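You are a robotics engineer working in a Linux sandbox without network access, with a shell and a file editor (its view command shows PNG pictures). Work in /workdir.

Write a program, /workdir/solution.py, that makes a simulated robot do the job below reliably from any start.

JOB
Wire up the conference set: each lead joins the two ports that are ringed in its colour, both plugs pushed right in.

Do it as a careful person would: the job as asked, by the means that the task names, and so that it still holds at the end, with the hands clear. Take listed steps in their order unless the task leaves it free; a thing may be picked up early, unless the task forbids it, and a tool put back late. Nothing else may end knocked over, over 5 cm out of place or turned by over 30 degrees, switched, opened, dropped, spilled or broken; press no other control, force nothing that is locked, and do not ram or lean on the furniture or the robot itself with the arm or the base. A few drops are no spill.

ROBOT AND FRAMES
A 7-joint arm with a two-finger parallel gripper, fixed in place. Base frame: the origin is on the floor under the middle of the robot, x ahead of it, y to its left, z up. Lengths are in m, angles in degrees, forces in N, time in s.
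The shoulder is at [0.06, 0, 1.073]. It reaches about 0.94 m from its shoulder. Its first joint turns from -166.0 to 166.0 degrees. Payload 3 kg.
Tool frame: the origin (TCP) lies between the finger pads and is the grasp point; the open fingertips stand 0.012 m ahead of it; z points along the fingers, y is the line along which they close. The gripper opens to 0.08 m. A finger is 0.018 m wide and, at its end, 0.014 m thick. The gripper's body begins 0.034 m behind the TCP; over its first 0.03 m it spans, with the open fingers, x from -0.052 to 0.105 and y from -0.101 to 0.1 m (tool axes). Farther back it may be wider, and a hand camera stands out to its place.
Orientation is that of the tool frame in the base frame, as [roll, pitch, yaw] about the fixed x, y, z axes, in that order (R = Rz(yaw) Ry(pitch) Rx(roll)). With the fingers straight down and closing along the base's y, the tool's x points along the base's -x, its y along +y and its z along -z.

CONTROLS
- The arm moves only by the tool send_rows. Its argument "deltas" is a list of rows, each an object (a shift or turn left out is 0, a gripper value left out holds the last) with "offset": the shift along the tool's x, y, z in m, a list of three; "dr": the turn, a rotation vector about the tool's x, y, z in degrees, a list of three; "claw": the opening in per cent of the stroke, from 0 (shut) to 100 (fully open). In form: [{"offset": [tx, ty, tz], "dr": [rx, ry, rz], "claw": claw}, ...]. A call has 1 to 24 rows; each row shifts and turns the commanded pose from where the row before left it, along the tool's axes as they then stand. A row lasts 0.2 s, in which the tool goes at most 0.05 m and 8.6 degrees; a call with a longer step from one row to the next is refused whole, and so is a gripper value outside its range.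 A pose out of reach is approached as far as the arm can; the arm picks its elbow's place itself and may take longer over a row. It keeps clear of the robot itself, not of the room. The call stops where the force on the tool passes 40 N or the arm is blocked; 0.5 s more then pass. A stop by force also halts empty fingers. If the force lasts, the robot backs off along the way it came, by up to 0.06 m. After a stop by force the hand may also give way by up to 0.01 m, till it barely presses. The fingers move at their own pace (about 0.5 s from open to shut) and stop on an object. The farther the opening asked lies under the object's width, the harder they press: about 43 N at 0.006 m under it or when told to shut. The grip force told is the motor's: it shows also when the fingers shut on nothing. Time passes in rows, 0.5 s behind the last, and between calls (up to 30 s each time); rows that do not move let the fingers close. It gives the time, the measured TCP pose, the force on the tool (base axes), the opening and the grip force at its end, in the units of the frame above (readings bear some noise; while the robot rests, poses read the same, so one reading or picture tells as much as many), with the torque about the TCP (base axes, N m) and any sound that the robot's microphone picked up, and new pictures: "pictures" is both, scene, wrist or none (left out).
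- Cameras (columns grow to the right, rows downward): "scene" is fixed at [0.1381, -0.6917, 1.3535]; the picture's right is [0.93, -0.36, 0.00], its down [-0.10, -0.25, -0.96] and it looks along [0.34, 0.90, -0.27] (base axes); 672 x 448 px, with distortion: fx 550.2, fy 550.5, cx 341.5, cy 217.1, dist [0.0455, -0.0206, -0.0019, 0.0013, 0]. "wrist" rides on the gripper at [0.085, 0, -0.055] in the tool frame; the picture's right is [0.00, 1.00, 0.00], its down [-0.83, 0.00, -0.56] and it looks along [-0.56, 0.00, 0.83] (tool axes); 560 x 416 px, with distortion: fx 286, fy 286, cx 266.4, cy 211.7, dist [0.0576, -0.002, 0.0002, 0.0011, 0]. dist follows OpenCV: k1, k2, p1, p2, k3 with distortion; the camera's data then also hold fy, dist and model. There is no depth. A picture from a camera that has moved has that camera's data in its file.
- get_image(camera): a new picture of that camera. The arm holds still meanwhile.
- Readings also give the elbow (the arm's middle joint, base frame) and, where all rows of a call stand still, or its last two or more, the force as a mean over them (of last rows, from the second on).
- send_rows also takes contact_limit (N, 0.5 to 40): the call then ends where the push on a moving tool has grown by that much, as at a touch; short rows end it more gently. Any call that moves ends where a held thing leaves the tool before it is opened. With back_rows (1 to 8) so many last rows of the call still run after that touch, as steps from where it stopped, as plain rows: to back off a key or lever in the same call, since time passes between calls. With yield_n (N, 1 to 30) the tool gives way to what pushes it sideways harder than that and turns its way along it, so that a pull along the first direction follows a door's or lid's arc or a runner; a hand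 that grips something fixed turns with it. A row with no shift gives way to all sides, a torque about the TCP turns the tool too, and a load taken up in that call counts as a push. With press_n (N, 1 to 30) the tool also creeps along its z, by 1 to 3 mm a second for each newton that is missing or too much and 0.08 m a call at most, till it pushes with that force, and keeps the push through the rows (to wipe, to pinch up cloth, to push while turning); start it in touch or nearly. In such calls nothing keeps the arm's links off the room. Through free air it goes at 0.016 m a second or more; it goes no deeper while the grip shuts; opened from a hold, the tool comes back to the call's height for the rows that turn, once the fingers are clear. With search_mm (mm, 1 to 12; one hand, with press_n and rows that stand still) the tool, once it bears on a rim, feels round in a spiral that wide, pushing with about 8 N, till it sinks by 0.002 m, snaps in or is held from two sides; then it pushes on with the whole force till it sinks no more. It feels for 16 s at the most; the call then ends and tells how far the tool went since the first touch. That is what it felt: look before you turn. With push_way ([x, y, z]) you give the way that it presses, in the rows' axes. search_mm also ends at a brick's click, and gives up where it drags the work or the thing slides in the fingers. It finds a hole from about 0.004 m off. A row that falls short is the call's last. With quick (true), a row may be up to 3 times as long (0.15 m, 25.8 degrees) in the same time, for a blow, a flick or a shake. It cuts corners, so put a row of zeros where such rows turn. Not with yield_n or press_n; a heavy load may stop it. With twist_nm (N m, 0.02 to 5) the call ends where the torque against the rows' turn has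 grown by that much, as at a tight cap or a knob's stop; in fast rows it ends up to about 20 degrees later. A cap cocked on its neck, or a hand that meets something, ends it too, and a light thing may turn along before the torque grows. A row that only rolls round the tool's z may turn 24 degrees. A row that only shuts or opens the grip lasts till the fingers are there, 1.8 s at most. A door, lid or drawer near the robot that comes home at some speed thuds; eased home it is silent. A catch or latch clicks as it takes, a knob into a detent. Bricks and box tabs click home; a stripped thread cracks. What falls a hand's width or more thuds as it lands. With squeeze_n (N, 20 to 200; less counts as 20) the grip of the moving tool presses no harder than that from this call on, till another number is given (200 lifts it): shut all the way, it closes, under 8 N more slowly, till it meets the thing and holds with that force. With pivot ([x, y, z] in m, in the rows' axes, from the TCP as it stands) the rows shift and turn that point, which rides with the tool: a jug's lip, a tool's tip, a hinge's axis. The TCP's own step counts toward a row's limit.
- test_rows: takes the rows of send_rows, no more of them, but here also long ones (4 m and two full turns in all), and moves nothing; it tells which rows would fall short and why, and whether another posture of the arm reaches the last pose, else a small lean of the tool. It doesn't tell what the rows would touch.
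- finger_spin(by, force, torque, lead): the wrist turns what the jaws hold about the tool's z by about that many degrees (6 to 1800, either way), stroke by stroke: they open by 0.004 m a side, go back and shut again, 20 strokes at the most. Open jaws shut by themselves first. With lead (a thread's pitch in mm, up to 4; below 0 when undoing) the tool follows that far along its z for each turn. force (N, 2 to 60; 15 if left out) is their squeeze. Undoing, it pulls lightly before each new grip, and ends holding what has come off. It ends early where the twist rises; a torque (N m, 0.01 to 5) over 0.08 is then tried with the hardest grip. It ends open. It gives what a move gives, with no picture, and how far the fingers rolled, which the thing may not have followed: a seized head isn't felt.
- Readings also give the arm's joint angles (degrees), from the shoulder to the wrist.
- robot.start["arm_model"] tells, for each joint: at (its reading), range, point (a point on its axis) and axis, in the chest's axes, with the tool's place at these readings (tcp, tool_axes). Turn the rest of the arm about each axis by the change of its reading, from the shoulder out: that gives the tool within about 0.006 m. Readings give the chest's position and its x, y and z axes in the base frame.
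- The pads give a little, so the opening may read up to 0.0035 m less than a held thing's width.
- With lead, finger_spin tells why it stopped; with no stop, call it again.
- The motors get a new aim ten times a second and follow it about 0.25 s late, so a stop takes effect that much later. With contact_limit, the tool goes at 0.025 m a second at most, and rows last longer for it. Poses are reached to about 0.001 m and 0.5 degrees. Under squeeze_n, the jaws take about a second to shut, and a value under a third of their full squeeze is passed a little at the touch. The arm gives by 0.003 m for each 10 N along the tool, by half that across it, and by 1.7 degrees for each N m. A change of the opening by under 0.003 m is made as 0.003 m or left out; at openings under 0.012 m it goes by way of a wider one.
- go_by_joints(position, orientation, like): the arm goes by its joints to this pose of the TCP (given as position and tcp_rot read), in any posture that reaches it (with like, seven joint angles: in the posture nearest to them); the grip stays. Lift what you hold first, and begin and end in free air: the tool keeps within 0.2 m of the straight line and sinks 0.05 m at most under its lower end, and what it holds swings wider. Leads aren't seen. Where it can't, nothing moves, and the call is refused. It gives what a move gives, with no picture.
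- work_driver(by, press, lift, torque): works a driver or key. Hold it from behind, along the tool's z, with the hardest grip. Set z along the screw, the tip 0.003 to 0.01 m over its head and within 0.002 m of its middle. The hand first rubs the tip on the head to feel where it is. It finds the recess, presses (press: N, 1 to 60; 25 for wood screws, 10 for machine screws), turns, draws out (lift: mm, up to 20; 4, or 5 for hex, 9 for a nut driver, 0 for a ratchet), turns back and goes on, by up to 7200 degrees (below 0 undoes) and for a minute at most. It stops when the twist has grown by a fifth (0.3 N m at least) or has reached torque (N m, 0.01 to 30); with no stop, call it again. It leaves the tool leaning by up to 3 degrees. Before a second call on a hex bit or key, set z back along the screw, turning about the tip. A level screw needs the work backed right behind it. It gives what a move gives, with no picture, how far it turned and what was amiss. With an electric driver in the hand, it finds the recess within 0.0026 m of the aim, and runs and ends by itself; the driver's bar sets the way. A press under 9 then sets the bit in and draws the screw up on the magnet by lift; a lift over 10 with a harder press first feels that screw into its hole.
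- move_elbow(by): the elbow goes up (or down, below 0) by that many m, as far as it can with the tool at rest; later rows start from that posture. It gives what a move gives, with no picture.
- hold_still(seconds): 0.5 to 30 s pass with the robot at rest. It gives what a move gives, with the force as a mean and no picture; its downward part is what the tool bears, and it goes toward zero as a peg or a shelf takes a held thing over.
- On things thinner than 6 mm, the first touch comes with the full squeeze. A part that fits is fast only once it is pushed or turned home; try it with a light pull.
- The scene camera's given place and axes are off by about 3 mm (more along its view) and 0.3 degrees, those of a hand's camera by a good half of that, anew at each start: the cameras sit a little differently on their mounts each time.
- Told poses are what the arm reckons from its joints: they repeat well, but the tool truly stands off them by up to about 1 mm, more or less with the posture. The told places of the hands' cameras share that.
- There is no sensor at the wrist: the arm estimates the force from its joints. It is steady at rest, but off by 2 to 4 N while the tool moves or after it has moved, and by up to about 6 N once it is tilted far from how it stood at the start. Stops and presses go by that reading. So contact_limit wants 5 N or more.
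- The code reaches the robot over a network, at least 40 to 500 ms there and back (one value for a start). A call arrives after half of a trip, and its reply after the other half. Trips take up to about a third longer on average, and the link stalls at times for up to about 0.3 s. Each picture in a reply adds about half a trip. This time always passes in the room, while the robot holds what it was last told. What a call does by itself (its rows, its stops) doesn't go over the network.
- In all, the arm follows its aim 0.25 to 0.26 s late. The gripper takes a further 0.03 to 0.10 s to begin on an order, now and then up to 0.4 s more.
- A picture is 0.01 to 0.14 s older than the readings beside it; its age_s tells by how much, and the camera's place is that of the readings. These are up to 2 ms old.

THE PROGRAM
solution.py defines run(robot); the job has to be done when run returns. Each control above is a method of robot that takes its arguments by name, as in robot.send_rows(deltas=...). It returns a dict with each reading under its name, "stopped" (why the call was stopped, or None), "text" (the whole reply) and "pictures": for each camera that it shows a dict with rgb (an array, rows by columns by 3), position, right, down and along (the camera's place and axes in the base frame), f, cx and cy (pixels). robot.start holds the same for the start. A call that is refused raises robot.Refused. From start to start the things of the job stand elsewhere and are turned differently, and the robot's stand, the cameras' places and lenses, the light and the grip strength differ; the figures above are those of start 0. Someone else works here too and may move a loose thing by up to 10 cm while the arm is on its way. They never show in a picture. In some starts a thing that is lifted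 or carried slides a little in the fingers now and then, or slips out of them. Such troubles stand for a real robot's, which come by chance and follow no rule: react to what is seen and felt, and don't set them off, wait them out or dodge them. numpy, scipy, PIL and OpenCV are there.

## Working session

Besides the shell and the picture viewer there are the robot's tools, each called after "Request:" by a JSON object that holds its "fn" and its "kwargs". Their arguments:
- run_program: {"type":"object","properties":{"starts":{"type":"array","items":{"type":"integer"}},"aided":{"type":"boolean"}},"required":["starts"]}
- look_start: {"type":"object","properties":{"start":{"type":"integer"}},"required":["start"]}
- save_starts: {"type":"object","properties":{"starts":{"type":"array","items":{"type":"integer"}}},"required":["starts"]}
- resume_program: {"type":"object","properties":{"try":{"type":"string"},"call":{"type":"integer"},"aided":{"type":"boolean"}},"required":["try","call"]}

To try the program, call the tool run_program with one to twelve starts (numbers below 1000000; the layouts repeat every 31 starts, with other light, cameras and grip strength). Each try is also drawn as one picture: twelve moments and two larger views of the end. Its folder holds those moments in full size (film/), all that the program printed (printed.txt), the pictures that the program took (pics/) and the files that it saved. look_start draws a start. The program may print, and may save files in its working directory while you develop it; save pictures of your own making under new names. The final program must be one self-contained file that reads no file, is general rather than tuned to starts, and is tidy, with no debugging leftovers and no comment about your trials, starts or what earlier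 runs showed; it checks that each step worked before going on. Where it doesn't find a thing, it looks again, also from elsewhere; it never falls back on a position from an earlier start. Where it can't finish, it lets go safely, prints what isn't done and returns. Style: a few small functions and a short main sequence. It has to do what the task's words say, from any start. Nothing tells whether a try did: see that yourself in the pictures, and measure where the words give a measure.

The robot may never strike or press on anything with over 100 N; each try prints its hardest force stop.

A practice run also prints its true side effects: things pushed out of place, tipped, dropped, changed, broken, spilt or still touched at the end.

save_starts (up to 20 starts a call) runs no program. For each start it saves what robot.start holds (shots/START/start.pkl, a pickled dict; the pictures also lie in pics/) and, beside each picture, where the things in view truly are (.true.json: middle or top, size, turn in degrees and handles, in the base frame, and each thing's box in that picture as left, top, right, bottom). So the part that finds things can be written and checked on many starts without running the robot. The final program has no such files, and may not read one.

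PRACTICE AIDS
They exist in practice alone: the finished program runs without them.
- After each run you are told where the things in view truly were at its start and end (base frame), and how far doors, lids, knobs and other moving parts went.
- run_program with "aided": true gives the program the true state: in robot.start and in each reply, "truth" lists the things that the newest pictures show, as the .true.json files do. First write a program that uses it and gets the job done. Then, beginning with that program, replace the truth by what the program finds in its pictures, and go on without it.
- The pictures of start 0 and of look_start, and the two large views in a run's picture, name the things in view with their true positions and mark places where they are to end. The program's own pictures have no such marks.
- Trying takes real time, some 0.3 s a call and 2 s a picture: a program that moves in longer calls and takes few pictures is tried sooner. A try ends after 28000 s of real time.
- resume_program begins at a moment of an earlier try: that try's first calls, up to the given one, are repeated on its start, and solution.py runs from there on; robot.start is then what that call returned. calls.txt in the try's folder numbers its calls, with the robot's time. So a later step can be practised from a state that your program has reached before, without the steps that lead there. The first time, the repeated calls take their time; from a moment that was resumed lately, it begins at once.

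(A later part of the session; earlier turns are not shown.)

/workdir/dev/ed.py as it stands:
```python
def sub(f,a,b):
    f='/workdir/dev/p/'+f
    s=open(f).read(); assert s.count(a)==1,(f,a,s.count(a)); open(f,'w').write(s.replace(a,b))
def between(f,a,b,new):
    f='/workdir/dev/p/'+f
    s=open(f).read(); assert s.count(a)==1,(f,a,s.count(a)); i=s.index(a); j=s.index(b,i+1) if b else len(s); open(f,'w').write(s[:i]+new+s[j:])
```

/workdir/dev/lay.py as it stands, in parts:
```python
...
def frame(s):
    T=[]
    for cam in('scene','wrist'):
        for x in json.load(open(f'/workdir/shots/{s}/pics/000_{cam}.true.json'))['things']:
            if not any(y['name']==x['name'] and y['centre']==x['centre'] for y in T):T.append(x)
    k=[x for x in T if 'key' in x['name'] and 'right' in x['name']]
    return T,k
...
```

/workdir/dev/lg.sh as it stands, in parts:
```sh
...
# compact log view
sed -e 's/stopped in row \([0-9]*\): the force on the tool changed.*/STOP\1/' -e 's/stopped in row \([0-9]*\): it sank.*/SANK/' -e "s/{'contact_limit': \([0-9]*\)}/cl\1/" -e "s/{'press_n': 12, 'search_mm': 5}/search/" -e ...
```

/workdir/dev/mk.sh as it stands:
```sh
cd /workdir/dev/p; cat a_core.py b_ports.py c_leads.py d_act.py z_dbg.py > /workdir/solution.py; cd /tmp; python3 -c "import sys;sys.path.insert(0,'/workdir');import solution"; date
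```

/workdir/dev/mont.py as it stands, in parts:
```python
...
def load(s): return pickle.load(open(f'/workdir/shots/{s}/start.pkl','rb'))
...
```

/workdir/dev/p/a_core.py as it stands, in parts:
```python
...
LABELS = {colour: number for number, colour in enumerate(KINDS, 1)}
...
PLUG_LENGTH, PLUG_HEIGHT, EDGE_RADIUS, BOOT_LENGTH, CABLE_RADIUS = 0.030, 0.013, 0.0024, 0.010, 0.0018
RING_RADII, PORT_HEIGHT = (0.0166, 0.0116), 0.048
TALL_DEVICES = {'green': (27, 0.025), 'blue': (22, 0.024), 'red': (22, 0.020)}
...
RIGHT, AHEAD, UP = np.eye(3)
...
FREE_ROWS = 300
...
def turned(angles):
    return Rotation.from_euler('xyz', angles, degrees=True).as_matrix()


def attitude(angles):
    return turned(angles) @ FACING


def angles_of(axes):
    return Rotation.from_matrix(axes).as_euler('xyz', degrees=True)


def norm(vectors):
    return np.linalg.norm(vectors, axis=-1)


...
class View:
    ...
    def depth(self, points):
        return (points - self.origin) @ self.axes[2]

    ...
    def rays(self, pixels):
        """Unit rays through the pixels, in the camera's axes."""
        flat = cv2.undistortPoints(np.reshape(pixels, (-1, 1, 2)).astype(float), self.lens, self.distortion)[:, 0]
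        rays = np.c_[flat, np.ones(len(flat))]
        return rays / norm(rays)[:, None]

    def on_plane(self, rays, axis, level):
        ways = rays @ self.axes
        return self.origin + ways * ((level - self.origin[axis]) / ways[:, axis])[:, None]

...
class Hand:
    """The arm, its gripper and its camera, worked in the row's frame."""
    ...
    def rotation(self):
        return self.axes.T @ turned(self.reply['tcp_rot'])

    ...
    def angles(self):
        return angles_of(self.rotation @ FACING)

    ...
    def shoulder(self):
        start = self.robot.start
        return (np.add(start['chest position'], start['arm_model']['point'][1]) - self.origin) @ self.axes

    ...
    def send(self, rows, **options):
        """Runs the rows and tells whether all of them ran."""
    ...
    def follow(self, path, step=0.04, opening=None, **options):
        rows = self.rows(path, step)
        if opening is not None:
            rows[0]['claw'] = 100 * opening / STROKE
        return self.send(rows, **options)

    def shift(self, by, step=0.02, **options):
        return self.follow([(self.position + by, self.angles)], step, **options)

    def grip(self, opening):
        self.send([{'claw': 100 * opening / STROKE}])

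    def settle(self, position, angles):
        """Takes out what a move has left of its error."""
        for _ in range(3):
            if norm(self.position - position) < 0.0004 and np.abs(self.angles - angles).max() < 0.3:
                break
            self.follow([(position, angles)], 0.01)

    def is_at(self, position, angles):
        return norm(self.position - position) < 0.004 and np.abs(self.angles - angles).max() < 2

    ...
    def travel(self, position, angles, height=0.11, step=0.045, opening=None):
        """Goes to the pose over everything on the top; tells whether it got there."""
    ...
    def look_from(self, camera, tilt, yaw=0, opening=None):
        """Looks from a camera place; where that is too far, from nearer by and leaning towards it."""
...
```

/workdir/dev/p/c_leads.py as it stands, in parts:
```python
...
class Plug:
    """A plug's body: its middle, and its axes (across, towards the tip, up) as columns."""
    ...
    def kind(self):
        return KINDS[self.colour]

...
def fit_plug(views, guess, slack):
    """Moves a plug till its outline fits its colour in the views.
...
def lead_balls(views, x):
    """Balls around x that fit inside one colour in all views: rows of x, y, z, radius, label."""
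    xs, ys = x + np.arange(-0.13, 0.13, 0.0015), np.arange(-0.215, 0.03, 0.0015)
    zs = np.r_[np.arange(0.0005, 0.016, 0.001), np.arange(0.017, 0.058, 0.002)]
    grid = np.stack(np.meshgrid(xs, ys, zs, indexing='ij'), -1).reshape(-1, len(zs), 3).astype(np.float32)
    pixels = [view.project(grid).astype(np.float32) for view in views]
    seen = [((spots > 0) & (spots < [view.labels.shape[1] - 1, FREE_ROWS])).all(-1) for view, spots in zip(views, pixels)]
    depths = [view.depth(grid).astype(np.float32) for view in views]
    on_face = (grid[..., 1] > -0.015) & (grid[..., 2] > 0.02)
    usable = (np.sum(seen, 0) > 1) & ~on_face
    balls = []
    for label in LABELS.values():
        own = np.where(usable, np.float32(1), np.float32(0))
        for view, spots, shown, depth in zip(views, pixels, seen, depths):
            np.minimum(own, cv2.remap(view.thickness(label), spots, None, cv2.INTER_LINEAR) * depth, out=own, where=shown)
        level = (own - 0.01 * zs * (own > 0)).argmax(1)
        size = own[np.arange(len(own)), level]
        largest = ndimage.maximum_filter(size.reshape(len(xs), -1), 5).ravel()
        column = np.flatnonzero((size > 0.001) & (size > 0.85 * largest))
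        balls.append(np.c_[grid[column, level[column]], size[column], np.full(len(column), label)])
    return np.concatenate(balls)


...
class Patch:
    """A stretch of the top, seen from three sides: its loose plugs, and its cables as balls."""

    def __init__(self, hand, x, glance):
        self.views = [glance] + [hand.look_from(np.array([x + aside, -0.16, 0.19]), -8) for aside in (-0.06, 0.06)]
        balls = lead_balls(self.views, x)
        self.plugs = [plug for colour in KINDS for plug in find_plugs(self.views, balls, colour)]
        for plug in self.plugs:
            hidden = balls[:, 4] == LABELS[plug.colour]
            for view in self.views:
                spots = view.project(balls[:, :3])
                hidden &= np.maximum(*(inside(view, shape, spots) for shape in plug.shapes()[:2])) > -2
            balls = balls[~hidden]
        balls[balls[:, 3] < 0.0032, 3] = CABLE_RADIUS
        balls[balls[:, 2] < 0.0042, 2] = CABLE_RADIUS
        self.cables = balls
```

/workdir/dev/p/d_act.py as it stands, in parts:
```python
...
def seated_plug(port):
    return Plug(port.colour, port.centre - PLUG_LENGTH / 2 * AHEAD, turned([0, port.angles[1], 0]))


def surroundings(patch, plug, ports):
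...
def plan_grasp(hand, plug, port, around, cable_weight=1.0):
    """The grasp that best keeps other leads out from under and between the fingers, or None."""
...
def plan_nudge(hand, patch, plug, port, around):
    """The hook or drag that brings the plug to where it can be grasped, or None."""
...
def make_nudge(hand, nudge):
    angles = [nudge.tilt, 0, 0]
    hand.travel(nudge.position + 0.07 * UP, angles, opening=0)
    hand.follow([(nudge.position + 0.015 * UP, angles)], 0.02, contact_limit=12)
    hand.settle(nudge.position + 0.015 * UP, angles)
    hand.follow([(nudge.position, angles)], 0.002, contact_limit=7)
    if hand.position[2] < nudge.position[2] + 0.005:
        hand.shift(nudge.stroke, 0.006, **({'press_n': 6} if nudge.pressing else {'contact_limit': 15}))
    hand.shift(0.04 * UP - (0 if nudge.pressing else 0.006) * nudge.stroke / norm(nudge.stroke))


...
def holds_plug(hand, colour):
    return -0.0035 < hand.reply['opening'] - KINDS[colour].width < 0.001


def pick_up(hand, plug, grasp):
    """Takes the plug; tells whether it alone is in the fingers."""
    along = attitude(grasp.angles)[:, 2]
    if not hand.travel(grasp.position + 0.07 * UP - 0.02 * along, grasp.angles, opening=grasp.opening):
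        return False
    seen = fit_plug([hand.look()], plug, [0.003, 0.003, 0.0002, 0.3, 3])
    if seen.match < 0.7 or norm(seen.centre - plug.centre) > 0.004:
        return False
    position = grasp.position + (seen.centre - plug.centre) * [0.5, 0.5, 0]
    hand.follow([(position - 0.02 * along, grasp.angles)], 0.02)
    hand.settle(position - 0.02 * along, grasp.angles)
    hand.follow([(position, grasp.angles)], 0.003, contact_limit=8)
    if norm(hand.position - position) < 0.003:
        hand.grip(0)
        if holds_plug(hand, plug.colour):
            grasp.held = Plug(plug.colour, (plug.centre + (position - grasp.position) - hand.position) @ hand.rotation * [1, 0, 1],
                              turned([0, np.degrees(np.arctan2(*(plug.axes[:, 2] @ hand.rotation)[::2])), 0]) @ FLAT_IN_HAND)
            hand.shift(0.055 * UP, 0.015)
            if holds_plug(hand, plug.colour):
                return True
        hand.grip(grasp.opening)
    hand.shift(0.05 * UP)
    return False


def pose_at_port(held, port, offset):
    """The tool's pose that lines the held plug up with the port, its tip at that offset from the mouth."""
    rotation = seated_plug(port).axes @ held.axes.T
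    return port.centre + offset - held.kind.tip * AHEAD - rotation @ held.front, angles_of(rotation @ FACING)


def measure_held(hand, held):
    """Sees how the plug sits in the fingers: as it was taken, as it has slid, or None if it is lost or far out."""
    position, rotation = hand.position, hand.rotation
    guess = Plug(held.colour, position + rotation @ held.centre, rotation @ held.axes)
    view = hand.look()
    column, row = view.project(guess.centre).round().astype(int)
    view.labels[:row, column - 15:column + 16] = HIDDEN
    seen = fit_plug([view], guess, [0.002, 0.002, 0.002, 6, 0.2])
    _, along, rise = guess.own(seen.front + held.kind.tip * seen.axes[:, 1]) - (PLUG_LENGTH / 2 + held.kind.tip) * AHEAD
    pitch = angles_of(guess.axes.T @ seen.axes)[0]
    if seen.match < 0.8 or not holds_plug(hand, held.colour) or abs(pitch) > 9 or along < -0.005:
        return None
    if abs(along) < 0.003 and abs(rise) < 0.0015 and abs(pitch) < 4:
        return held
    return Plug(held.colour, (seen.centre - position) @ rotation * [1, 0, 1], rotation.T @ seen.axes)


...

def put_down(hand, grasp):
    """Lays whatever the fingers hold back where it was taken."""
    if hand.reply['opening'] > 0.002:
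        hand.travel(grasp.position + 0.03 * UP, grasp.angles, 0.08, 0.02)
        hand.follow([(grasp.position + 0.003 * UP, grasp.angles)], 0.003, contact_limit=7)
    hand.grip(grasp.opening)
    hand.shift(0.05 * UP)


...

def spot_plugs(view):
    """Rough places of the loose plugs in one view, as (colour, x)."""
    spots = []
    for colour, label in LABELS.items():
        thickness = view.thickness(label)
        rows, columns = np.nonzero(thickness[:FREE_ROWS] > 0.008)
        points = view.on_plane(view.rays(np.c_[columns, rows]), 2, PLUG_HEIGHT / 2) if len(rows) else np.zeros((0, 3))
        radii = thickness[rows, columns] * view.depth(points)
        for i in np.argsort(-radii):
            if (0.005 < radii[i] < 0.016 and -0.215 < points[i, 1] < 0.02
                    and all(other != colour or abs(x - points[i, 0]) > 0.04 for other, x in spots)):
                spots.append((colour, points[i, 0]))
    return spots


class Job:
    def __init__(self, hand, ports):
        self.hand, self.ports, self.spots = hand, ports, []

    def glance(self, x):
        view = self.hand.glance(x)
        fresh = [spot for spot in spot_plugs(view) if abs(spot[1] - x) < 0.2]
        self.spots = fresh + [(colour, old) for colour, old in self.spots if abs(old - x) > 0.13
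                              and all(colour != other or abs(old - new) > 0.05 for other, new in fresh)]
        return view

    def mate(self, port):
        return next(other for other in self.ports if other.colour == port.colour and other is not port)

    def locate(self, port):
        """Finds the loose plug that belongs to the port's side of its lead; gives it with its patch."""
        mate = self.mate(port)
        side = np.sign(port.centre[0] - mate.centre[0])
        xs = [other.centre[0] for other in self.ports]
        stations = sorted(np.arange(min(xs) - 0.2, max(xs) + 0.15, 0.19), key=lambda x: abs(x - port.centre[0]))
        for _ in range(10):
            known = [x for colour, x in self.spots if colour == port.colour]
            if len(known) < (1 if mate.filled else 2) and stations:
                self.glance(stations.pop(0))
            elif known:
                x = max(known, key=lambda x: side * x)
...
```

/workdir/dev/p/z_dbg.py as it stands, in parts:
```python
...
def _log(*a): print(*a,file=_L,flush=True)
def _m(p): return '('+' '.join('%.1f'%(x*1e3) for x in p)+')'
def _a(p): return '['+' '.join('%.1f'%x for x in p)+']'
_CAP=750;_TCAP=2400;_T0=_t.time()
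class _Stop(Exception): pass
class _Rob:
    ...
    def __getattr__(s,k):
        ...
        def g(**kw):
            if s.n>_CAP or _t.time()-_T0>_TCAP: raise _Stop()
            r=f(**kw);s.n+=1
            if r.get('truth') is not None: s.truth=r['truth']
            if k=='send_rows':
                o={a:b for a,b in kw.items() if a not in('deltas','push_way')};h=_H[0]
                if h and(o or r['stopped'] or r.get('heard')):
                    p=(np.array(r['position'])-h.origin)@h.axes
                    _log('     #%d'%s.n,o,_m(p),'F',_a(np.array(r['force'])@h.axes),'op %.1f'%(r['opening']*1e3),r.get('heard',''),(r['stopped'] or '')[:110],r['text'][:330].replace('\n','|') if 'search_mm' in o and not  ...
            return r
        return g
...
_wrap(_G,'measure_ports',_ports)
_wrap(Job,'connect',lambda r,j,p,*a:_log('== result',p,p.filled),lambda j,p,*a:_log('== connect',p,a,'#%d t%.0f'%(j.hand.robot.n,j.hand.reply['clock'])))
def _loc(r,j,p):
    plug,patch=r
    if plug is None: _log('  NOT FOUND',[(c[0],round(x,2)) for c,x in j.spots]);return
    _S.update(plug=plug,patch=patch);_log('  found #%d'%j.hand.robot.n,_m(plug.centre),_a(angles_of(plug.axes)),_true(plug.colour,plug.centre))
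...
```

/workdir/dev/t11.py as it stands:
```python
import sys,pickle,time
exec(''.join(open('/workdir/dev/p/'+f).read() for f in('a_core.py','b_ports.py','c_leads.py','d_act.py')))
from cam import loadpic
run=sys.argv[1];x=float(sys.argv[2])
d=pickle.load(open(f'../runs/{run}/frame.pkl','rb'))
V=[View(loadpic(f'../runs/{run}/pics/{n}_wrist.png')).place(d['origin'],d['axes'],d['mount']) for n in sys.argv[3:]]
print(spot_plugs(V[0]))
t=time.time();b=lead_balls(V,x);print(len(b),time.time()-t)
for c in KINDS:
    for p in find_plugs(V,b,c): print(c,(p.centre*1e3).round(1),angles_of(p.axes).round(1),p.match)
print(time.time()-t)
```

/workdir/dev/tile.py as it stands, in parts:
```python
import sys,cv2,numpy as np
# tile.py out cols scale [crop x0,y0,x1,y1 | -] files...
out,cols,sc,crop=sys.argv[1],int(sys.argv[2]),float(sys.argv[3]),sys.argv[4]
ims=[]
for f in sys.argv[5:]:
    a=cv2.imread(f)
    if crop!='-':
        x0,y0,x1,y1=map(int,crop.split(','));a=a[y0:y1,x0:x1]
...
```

View /workdir/runs/012_start13/film.png

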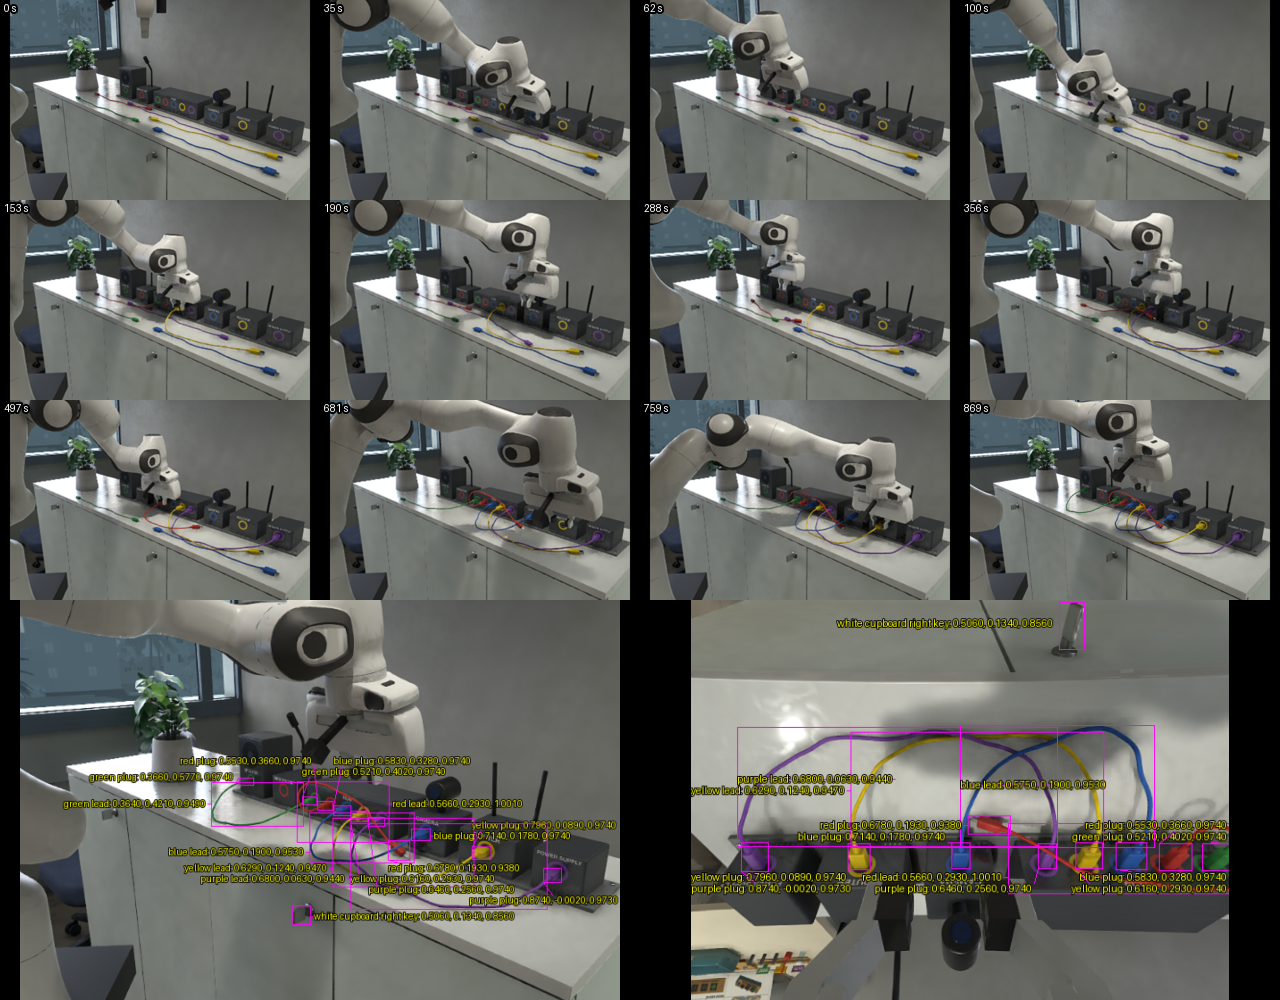

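View /workdir/viz/a.png

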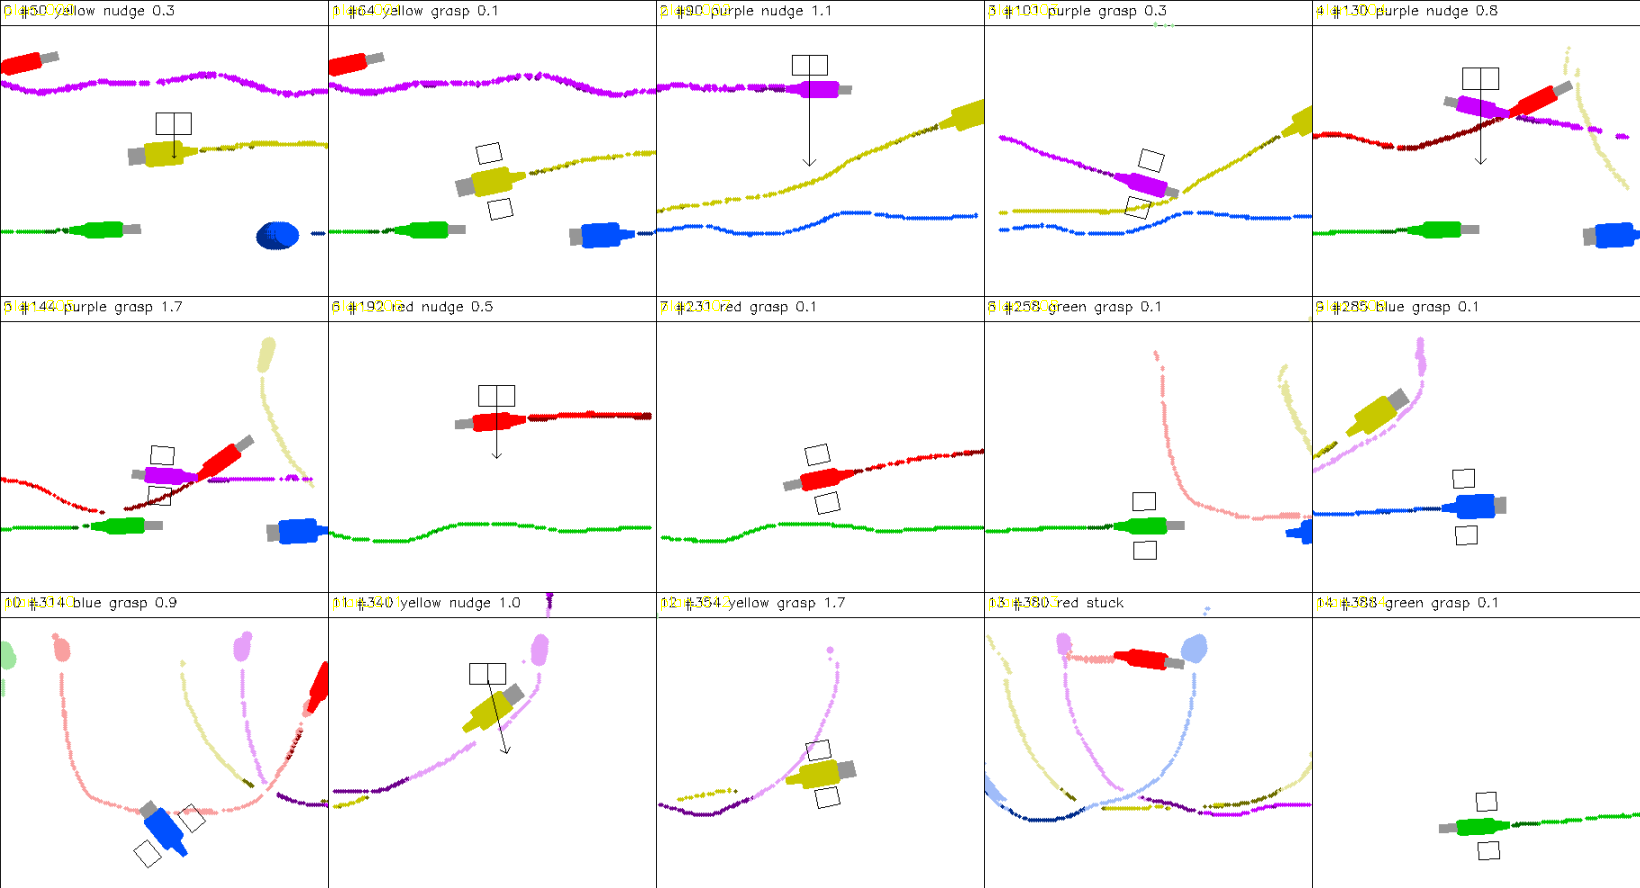

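```bash
cd /workdir/dev; cat > pics.py <<'E'
import glob,json,pickle,numpy as np,sys
# pics.py run call_from call_to -> picture files of those calls (by order of get_image)
run=sys.argv[1];a,b=map(int,sys.argv[2:4])
calls=[int(l.split()[0]) for l in open(f'../runs/{run}/calls.txt') if 'get_image' in l]
fs=sorted(glob.glob(f'../runs/{run}/pics/*_wrist.json'),key=lambda f:int(f.split('/')[-1].split('_')[0]))[1:]
d=pickle.load(open(f'../runs/{run}/frame.pkl','rb'))
assert len(fs)==len(calls),(len(fs),len(calls))
for c,f in zip(calls,fs):
    if a<=c<=b:
        p=(np.array(json.load(open(f))['position'])-d['origin'])@d['axes']
        print(f[:-4]+'png');print(c,f.split('/')[-1][:-11],p.round(2),end='; ',file=sys.stderr)
E
python3 pics.py 012_start13 162 192 >/tmp/a; echo; python3 pics.py 012_start24 214 250 > /tmp/b
```

```text
164 198 [-0.11 -0.28  0.17]; 166 200 [-0.3  -0.28  0.17]; 168 203 [ 0.   -0.28  0.17]; 170 205 [-0.06 -0.16  0.19]; 172 207 [ 0.06 -0.16  0.19]; 174 209 [ 0.08 -0.28  0.17]; 176 211 [-0.04 -0.28  0.17]; 178 213 [-0.1  -0.16  0.19]; 180 216 [ 0.01 -0.16  0.19]; 182 218 [-0.49 -0.28  0.17]; 184 220 [ 0.27 -0.28  0.17]; 186 222 [-0.61 -0.28  0.17]; 188 225 [-0.4  -0.28  0.17]; 190 227 [-0.46 -0.16  0.19]; 192 229 [-0.34 -0.16  0.19]; 216 255 [ 0.08 -0.28  0.17]; 218 257 [ 0.02 -0.16  0.19]; 220 259 [ 0.14 -0.16  0.19]; 222 261 [-0.02 -0.28  0.17]; 224 263 [ 0.07 -0.28  0.17]; 226 265 [ 0.01 -0.16  0.19]; 228 268 [ 0.13 -0.16  0.19]; 230 270 [ 0.17 -0.28  0.17]; 232 272 [ 0.07 -0.28  0.17]; 234 274 [ 0.01 -0.16  0.19]; 236 276 [ 0.13 -0.16  0.19]; 238 278 [-0.2  -0.28  0.17]; 240 280 [ 0.37 -0.28  0.17]; 242 283 [-0.33 -0.28  0.17]; 244 285 [ 0.56 -0.28  0.17]; 246 287 [-0.32 -0.28  0.17]; 248 289 [-0.32 -0.16  0.19]; 250 291 [-0.31 -0.16  0.19]; 
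```

```bash
cd /workdir/dev; python3 tile.py ../viz/a.png 3 1 - ../runs/012_start13/pics/{203,205,207}_wrist.png ../runs/012_start24/pics/{255,257,259}_wrist.png; python3 t11.py 012_start13 0.0 203 205 207;  python3 t11.py 012_start24 0.08 255 257 259
```

```text
[('red', np.float64(-0.025793229055655703)), ('blue', np.float64(-0.06703753330313755))]
632 0.5753576755523682
blue [ -71.8 -167.1    6.5] [ 0.   0.  92.9] 0.0
0.8552432060241699
[('green', np.float64(0.0686483130600452)), ('blue', np.float64(0.20710776019326466))]
287 0.43530726432800293
blue [ 203.8 -161.2    6.5] [ 0.   0.  90.2] 0.0
0.6788468360900879
```

View /workdir/viz/a.png

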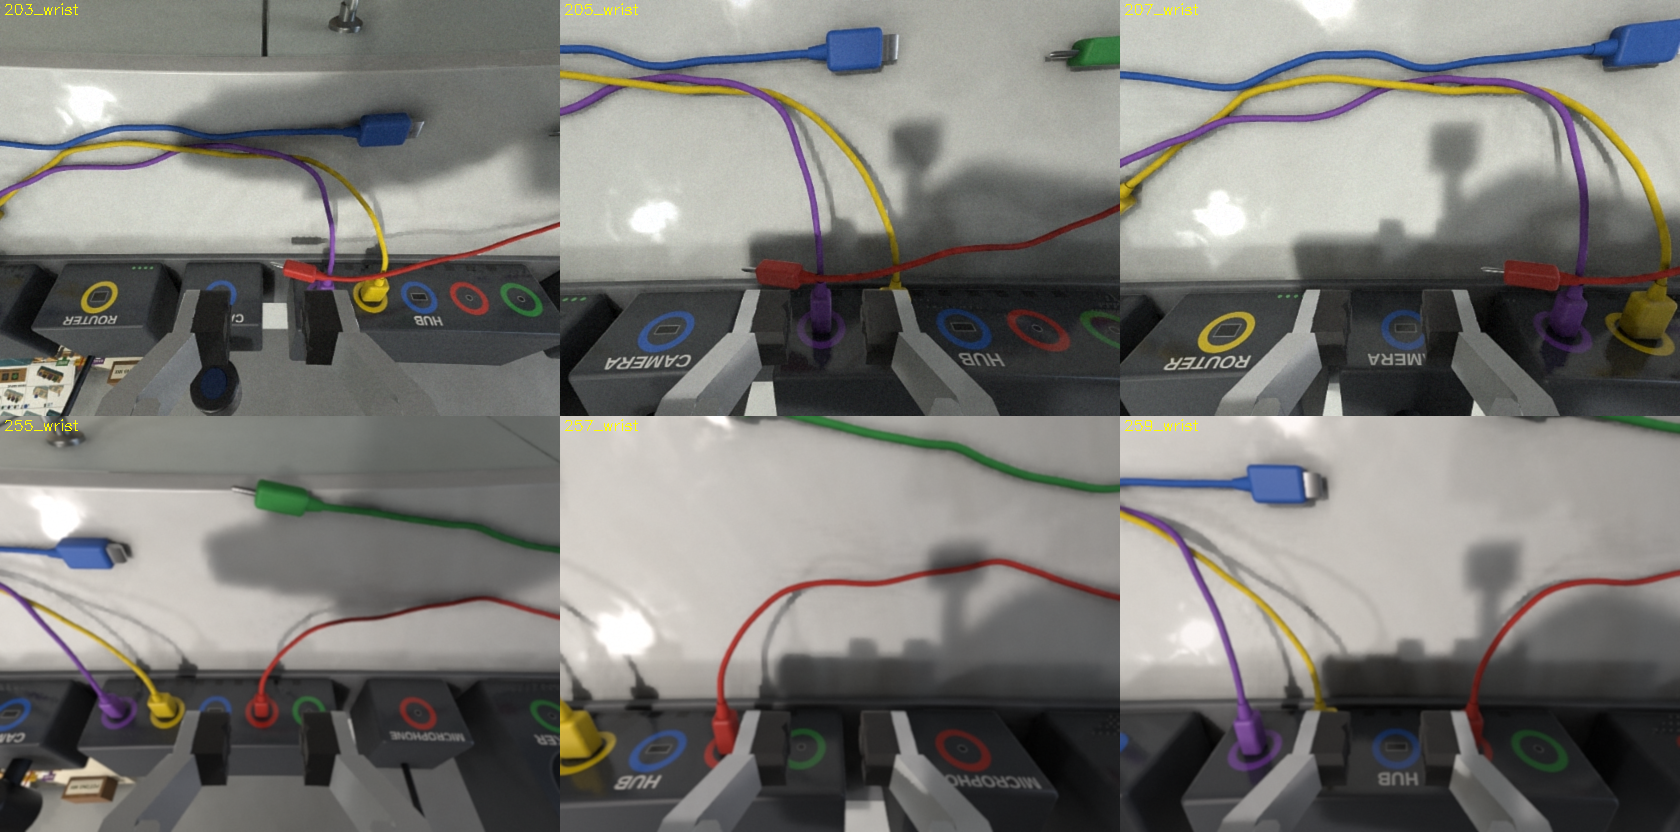

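```bash
cd /workdir/dev; cat > e7.py <<'E'

def run(robot):
    hand=Hand(robot);hand.origin=np.array([0.5955,0.2628,0.9265]);hand.axes=turned([0,0,-48.5])
    L=open('log.txt','w')
    def err(p,a): 
        # error of a point 35 mm ahead of the TCP
        t=np.array([0,.035,-.008])@attitude(a)
        return (hand.position+hand.rotation@t-p-attitude(a)@t)*1e3
    for x,tilt in((-.385,27),(-.26,22),(-.1,10),(0.04,10),(.145,22),(.265,10),(.385,10)):
        a=np.array([tilt,0,0.]);P=lambda y,z=0,dx=0:np.array([x+dx,-0.07+y,0.057+z])
        for mode in 'ABC':
            hand.travel(P(-.025,.025,-.032*np.sign(x+.158)),a,0.08,0.03)
            if mode=='A':
                hand.follow([(P(-.008,.025),a),(P(-.008),a),(P(-.003),a)],0.008);hand.settle(P(-.003),a);e0=err(P(-.003),a)
                hand.shift(0.005*AHEAD,0.0007,contact_limit=7)
            elif mode=='B':
                hand.follow([(P(-.02,.025),a),(P(-.02),a),(P(-.013),a)],0.008)
                hand.follow([(P(-.008),a)],0.0015);hand.follow([(P(-.003),a)],0.0015);e0=err(P(-.003),a)
                hand.follow([(P(.002),a)],0.0007,contact_limit=7)
            else:
                hand.follow([(P(-.02,.025),a),(P(-.02),a),(P(-.01),a)],0.008)
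                hand.follow([(P(-.003),a)],0.0015);e0=err(P(-.003),a)
                hand.shift(0.005*AHEAD,0.0007,contact_limit=7)
            print(x,mode,e0.round(1),err(P(.002),a).round(1),(hand.angles-a).round(1),file=L,flush=True)
E
cat p/a_core.py e7.py > ../solution.py
```

```text
(no output)
```

Request:
{"fn": "run_program", "kwargs": {"starts": [0], "aided": true}}

```text
start 0: the program ran to its end; ended at 182 s after 103 calls; force stops 0; side effects: none; picture: runs/013_start0/film.png
truly, at the start (base frame, m): green lead middle [0.264, 0.426, 0.928]; green plug middle [0.113, 0.594, 0.932], turned 42.0 degrees; green plug middle [0.414, 0.259, 0.932], turned -138.0 degrees; blue lead middle [0.607, 0.025, 0.929]; blue plug middle [0.471, 0.174, 0.932], turned 42.0 degrees; blue plug middle [0.744, -0.125, 0.932], turned -138.0 degrees; red lead middle [0.289, 0.453, 0.929]; red plug middle [0.161, 0.593, 0.932], turned 43.0 degrees; red plug middle [0.418, 0.313, 0.932], turned -137.0 degrees; yellow lead middle [0.648, 0.094, 0.928]; yellow plug middle [0.493, 0.259, 0.932], turned 27.0 degrees; yellow plug middle [0.804, -0.076, 0.932], turned -147.0 degrees; purple lead middle [0.585, 0.178, 0.929]; purple plug middle [0.43, 0.386, 0.932], turned 42.0 degrees; purple plug middle [0.74, -0.026, 0.932], turned -129.0 degrees; white cupboard right key middle [0.471, 0.099, 0.856], turned to 0.0 degrees (shut 0.0, open 90.0)
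truly, at the end (base frame, m): green lead middle [0.264, 0.426, 0.928]; green plug middle [0.414, 0.259, 0.932], turned -138.0 degrees; blue lead middle [0.607, 0.025, 0.929]; blue plug middle [0.471, 0.174, 0.932], turned 42.0 degrees; blue plug middle [0.744, -0.125, 0.932], turned -138.0 degrees; red lead middle [0.289, 0.453, 0.929]; red plug middle [0.418, 0.313, 0.932], turned -137.0 degrees; yellow lead middle [0.648, 0.094, 0.928]; yellow plug middle [0.493, 0.259, 0.932], turned 27.0 degrees; yellow plug middle [0.804, -0.076, 0.932], turned -147.0 degrees; purple lead middle [0.585, 0.178, 0.929]; purple plug middle [0.43, 0.386, 0.932], turned 42.0 degrees; purple plug middle [0.74, -0.026, 0.932], turned -129.0 degrees; white cupboard right key middle [0.471, 0.099, 0.856], turned to 0.0 degrees (shut 0.0, open 90.0)
truly, parts that move: white cupboard right key turns from 0 (shut) to 90 (open) degrees: 0 at the start, 0 to 0 on the way, 0 at the end
```

```bash
cd /workdir; sort -s -k2,2 runs/013_start0/log.txt
```

```text
-0.385 A [-0.8 -0.  -0.3] [-0.9  0.5 -0.4] [0.1 0.  0.2]
-0.26 A [-0.4  0.3  0.4] [-0.2 -0.4  0.3] [ 0.   0.  -0.1]
-0.1 A [-0.4 -0.1  0.7] [-0.4 -0.8  0.6] [ 0.1  0.1 -0.2]
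0.04 A [ 0.5 -0.1 -0.9] [-0.2  0.5 -0.5] [ 0.  -0.2 -0.4]
0.145 A [-0.7  0.3 -0.2] [-0.8 -0.1 -0.5] [-0.4 -0.2 -0.2]
0.265 A [ 0.1 -0.2 -0.1] [ 0.1 -0.7  0.3] [0.2 0.2 0. ]
0.385 A [-0.3  0.5  0.7] [ 0.1 -0.3  0.6] [ 0.   0.3 -0.2]
-0.385 B [ 0.1 -0.2 -0.3] [-0.4 -0.1 -0.2] [0.1 0.2 0.2]
-0.26 B [ 0.7 -0.1  0. ] [-0.3  0.3 -0.1] [ 0.  0. -0.]
-0.1 B [-0.9 -0.   0.2] [ 0.8 -0.2 -0.1] [-0.3 -0.2 -0.1]
0.04 B [ 0.9 -0.5 -0.1] [-0.7  0.6  0.1] [-0.1  0.1  0. ]
0.145 B [0.7 0.5 0.5] [-0.4  0.1 -0.3] [ 0.   0.  -0.1]
0.265 B [ 0.1  0.1 -0.3] [-0.1  0.3 -0.1] [-0.3  0.   0.1]
0.385 B [ 0.  -0.8 -0.5] [-0.7 -0.   1.1] [0.4 0.  0.4]
-0.385 C [-0.8  0.2 -0.4] [-0.8  0.6 -0.5] [ 0.   0.2 -0. ]
-0.26 C [ 0.1  0.3 -0.3] [-0.4 -0.  -0.2] [-0.1 -0.  -0. ]
-0.1 C [ 0.3 -0.8  0.5] [-0.  -1.   0.2] [ 0.  -0.2 -0.1]
0.04 C [0.1 0.2 0.1] [ 0.1 -0.3  0.3] [ 0.1 -0.3  0. ]
0.145 C [-0.8  0.3 -0.1] [-0.4 -0.1  0.1] [-0.2 -0.4 -0.2]
0.265 C [-0.5  0.5  0.6] [-0.3 -0.3  0.7] [0.2 0.2 0.1]
0.385 C [ 0.7 -0.2 -0. ] [-0.1  0.  -0.2] [ 0.1  0.2 -0.1]
```

```bash
cd /workdir/dev; python3 - <<'E'
from ed import *
between('a_core.py','    def settle(self','    def is_at','')
sub('c_leads.py',"np.arange(-0.215, 0.03, 0.0015)","np.arange(-0.245, 0.03, 0.0015)")
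sub('c_leads.py','''    def __init__(self, hand, x, glance):
        self.views = [glance] + [hand.look_from(np.array([x + aside, -0.16, 0.19]), -8) for aside in (-0.06, 0.06)]
        balls = lead_balls(self.views, x)
''','''    def __init__(self, hand, place, glance):
        camera = np.array([place[0], min(-0.16, place[1] - 0.015), 0.19])
        self.views = [glance] + [hand.look_from(camera + aside * RIGHT, -8) for aside in (-0.06, 0.06)]
        balls = lead_balls(self.views, place[0])
''')
sub('c_leads.py','''        self.cables = balls
''','''        self.cables = balls

    def lead(self, plug, length):
        """The plug and that much of its cable, as balls."""
        near = (self.cables[:, 4] == LABELS[plug.colour]) & (norm(self.cables[:, :3] - plug.centre) < length)
        return np.r_[plug.balls(), self.cables[near, :4]]

    def lying_on(self, plug):
        """The loose plugs that would be lifted along with this one."""
        found = []
        for other in self.plugs:
            gaps = self.lead(other, 0.1)[:, None, :3] - self.lead(plug, 0.14)[:, :3]
            crossing = norm(gaps[..., :2]) < 0.0035
            if other.colour != plug.colour and crossing.any() and gaps[crossing, 2].mean() > 0.001:
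                found.append(other)
        return found
''')
sub('d_act.py','''    hand.follow([(nudge.position + 0.015 * UP, angles)], 0.02, contact_limit=12)
    hand.settle(nudge.position + 0.015 * UP, angles)
''','''    hand.follow([(nudge.position + 0.015 * UP, angles)], 0.02, contact_limit=12)
''')
sub('d_act.py','''    hand.settle(position - 0.02 * along, grasp.angles)
''','')
between('d_act.py','    seen = fit_plug([view], guess','def put_down(','''    seen = fit_plug([view], guess, [0.002, 1e-5, 0.002, 3, 0.2])
    rise = guess.own(seen.front + held.kind.tip * seen.axes[:, 1])[2]
    pitch = angles_of(guess.axes.T @ seen.axes)[0]
    if seen.match < 0.6 or not holds_plug(hand, held.colour) or abs(pitch) > 8:
        return None
    if abs(rise) < 0.0012 and abs(pitch) < 3:
        return held
    return Plug(held.colour, (seen.centre - position) @ rotation * [1, 0, 1], rotation.T @ seen.axes)


def push_in(hand, held, port):
    """Enters the port, feeling for it if the tip meets the rim, and pushes; tells whether the plug snapped home."""
    def tip():
        return hand.position + hand.rotation @ held.front - port.centre + held.kind.tip * AHEAD

    hand.sounds = ''
    hand.shift(0.01 * AHEAD, 0.0007, contact_limit=7)
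    if tip()[1] < ENTERED:
        hand.send([{}] * 3, press_n=12, search_mm=4, push_way=hand.rotation[1].tolist())
    if tip()[1] < ENTERED and norm(tip()[::2]) > 0.0012:
        hand.shift(-0.7 * tip() * [1, 0, 1], 0.001)
    for least_depth, give, force in ((0.0015, 0.008, 24), (0.0035, 0.015, 36)):
        if 'snap' not in hand.sounds and tip()[1] > least_depth:
            hand.shift((held.kind.tip - tip()[1] + give) * AHEAD, 0.001, contact_limit=force)
    return 'snap' in hand.sounds


def insert(hand, taken, port):
    """Carries the held plug to the port and plugs it in; tells whether it is home."""
    above = np.array([0, -0.025, 0.025])
    waiting = above + seated_plug(port).axes[:, 0] * 0.034 * np.sign(hand.shoulder[0] - port.centre[0])
    if port.angles[1]:
        waiting[0] += 0.025 * np.tan(np.radians(port.angles[1])) - 0.005
        waiting[2] = 0.025
    if not hand.travel(*pose_at_port(taken, port, waiting), 0.08, 0.02):
        return False
    for _ in range(3):
        held = measure_held(hand, taken)
        if held is None:
            return False
        way = [pose_at_port(held, port, offset) for offset in (above, -0.018 * AHEAD, -0.01 * AHEAD)]
        if hand.follow(way, 0.01) and hand.follow([pose_at_port(held, port, -0.003 * AHEAD)], 0.0015) and push_in(hand, held, port):
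            hand.shift(-0.001 * AHEAD)
            hand.grip(held.kind.width + 0.012)
            hand.shift(np.array([0, -0.015, 0.05]))
            return True
        hand.shift(-(held.kind.tip + 0.012) * AHEAD, 0.004)
        hand.follow([pose_at_port(taken, port, above), pose_at_port(taken, port, waiting)], 0.015)
    return False


''')
sub('d_act.py','''    waiting = above + seated_plug(port).axes[:, 0] * 0.034 * np.sign(hand.shoulder[0] - port.centre[0])
    if port.angles[1]:
        waiting[0] += 0.025 * np.tan(np.radians(port.angles[1])) - 0.005
        waiting[2] = 0.025
''','''    waiting = above + (0.034 + 0.0007 * abs(port.angles[1])) * np.sign(hand.shoulder[0] - port.centre[0]) * RIGHT
''')
sub('a_core.py',"RING_RADII, PORT_HEIGHT = (0.0166, 0.0116), 0.048","RING_RADII, PORT_HEIGHT, ENTERED = (0.0166, 0.0116), 0.048, 0.0045")
between('d_act.py','def spot_plugs(view):','\n\nORDER','''def spot_plugs(view):
    """Rough places of the loose plugs in one view, as (colour, place)."""
    spots = []
    for colour, label in LABELS.items():
        thickness = view.thickness(label)
        rows, columns = np.nonzero(thickness[:FREE_ROWS] > 0.008)
        places = view.on_plane(view.rays(np.c_[columns, rows]), 2, PLUG_HEIGHT / 2) if len(rows) else np.zeros((0, 3))
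        radii = thickness[rows, columns] * view.depth(places)
        for i in np.argsort(-radii):
            if (0.005 < radii[i] < 0.016 and -0.225 < places[i, 1] < 0.02
                    and all(other != colour or norm(place - places[i]) > 0.04 for other, place in spots)):
                spots.append((colour, places[i]))
    return spots


class Job:
    """Keeps track of the ports and of where loose plugs were last seen."""

    def __init__(self, hand, ports):
        self.hand, self.ports, self.spots = hand, ports, []

    def glance(self, x):
        view = self.hand.glance(x)
        fresh = [(colour, place) for colour, place in spot_plugs(view) if abs(place[0] - x) < 0.2]
        self.spots = fresh + [(colour, old) for colour, old in self.spots if abs(old[0] - x) > 0.13
                              and all(colour != other or norm(old - new) > 0.05 for other, new in fresh)]
        return view

    def places(self, colour):
        return [place for other, place in self.spots if other == colour]

    def port_for(self, plug):
        """The free port at the plug's own end of its lead."""
        free = [port for port in self.ports if port.colour == plug.colour and not port.filled]
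        return max(free, key=lambda port: port.centre[0] * plug.axes[0, 1], default=None)

    def locate(self, port):
        """Finds the loose plug that belongs to the port's end of its lead; gives it with its patch."""
        mate = next(other for other in self.ports if other.colour == port.colour and other is not port)
        side = np.sign(port.centre[0] - mate.centre[0])
        xs = [other.centre[0] for other in self.ports]
        stations = sorted(np.arange(min(xs) - 0.2, max(xs) + 0.15, 0.19), key=lambda x: abs(x - port.centre[0]))
        tried = []
        for _ in range(12):
            known = [place for place in self.places(port.colour) if all(norm(place - old) > 0.04 for old in tried)]
            if stations and (not known or len(known) + len(tried) + mate.filled < 2):
                self.glance(stations.pop(0))
            elif known:
                guess = max(known, key=lambda place: side * place[0])
                outermost = len(known) > 1 and not tried
                view = self.glance(guess[0])
                place = min(self.places(port.colour), key=lambda place: norm(place - guess), default=None)
                if place is not None and abs(place[0] - guess[0]) < 0.05:
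                    patch = Patch(self.hand, place, view)
                    own = [plug for plug in patch.plugs if plug.colour == port.colour
                           and (self.port_for(plug) is port or outermost and abs(plug.axes[0, 1]) < 0.7)]
                    if own:
                        return min(own, key=lambda plug: norm(plug.centre - place)), patch
                    tried.append(place)
        return None, None

    def connect(self, port, daring, waiting=()):
        """Tries to fill one port, first dealing with leads that lie on its plug or keep the hand from it."""
        limit = daring
        for _ in range(6):
            plug, patch = self.locate(port)
            if plug is None:
                return
            upper = [other for other in map(self.port_for, patch.lying_on(plug)) if other and other not in waiting]
            around = surroundings(patch, plug, self.ports)
            grasp = None if upper else plan_grasp(self.hand, plug, port, around)
            if upper:
                waiting += (port, upper[0])
                self.connect(upper[0], daring, waiting)
            elif grasp is None or grasp.cost > limit:
                nudge = plan_nudge(self.hand, patch, plug, port, around)
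                if nudge is None or nudge.cost > 3 + daring:
                    return
                make_nudge(self.hand, nudge)
                limit = daring
            elif pick_up(self.hand, plug, grasp):
                port.filled = insert(self.hand, grasp.held, port)
                self.spots = [spot for spot in self.spots if spot[0] != port.colour]
                if port.filled:
                    return
                put_down(self.hand, grasp)
            else:
                limit = max(0.6, grasp.cost - 0.3)
''')
sub('z_dbg.py',"[(c[0],round(x,2)) for c,x in j.spots]","[c[0]+_m(x[:2]) for c,x in j.spots]")
sub('z_dbg.py',"r['text'][:330].replace('\\n','|') if 'search_mm' in o and not r['stopped'] else '',","")
sub('z_dbg.py',"            if r.get('truth') is not None: s.truth=r['truth']\n","""            if r.get('truth') is not None: s.truth=r['truth']
            if k=='get_image' and s.truth and s.n>30:
                h=_H[0];print('#%d'%s.n,' '.join(q['name'][0]+'(%.0f %.0f %.0f)'%tuple((np.array(q['centre'])-h.origin)@h.axes*1e3) for q in s.truth if q['name'].endswith(' plug')),file=_TR,flush=True)
""")
sub('z_dbg.py',"_CAP=750;","_TR=open('truth.txt','w');_CAP=750;")
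sub('z_dbg.py',"lambda j,p,*a:_log('== connect',p,a,","lambda j,p,*a:_log('== connect',p,a[0],'FIRST'*(len(a)>1),")
E
sed -i "s/'search_mm': 5}/'search_mm': .}/; s/| cut -c1-200/| sed 's,stopped in row \\\\([0-9]*\\\\): the force on the tool passed its limit at \\\\([0-9]*\\\\).*,LIMIT \\\\2,' | cut -c1-200/" lg.sh; cat lg.sh; sh mk.sh
cat > sm.sh <<'E'
#!/bin/sh
# summary of a batch
cd /workdir
for d in $(ls -d runs/$1_start* | sort -t t -k3 -n); do f=$d/log.txt
echo "$d $(tail -n1 $f | cut -c5-32) nudges $(grep -c 'nudge cost' $f) pickF $(grep -c 'pick_up False' $f) pushF $(grep -c 'push_in False' $f) NONE $(grep -c 'held NONE' $f) NF $(grep -c 'NOT FOUND' $f) resF $(grep -c 'result.*False' $f) FIRST $(grep -c FIRST $f) blocked $(grep -c 'blocked' $f) left $(grep -c 'left the tool' $f) $(grep -c 'result.*True' $f)/10 $(grep -o 'CAPPED\|Traceback' $f)"
done
E
```

```text
#!/bin/sh
# compact log view
sed -e 's/stopped in row \([0-9]*\): the force on the tool changed.*/STOP\1/' -e 's/stopped in row \([0-9]*\): it sank.*/SANK/' -e "s/{'contact_limit': \([0-9]*\)}/cl\1/" -e "s/{'press_n': 12, 'search_mm': .}/search/" -e 's/np.float64//g' -e 's/TRUE-est/T-e/' "$1" | sed 's,stopped in row \([0-9]*\): the force on the tool passed its limit at \([0-9]*\).*,LIMIT \2,' | cut -c1-200
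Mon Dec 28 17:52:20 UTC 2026
```

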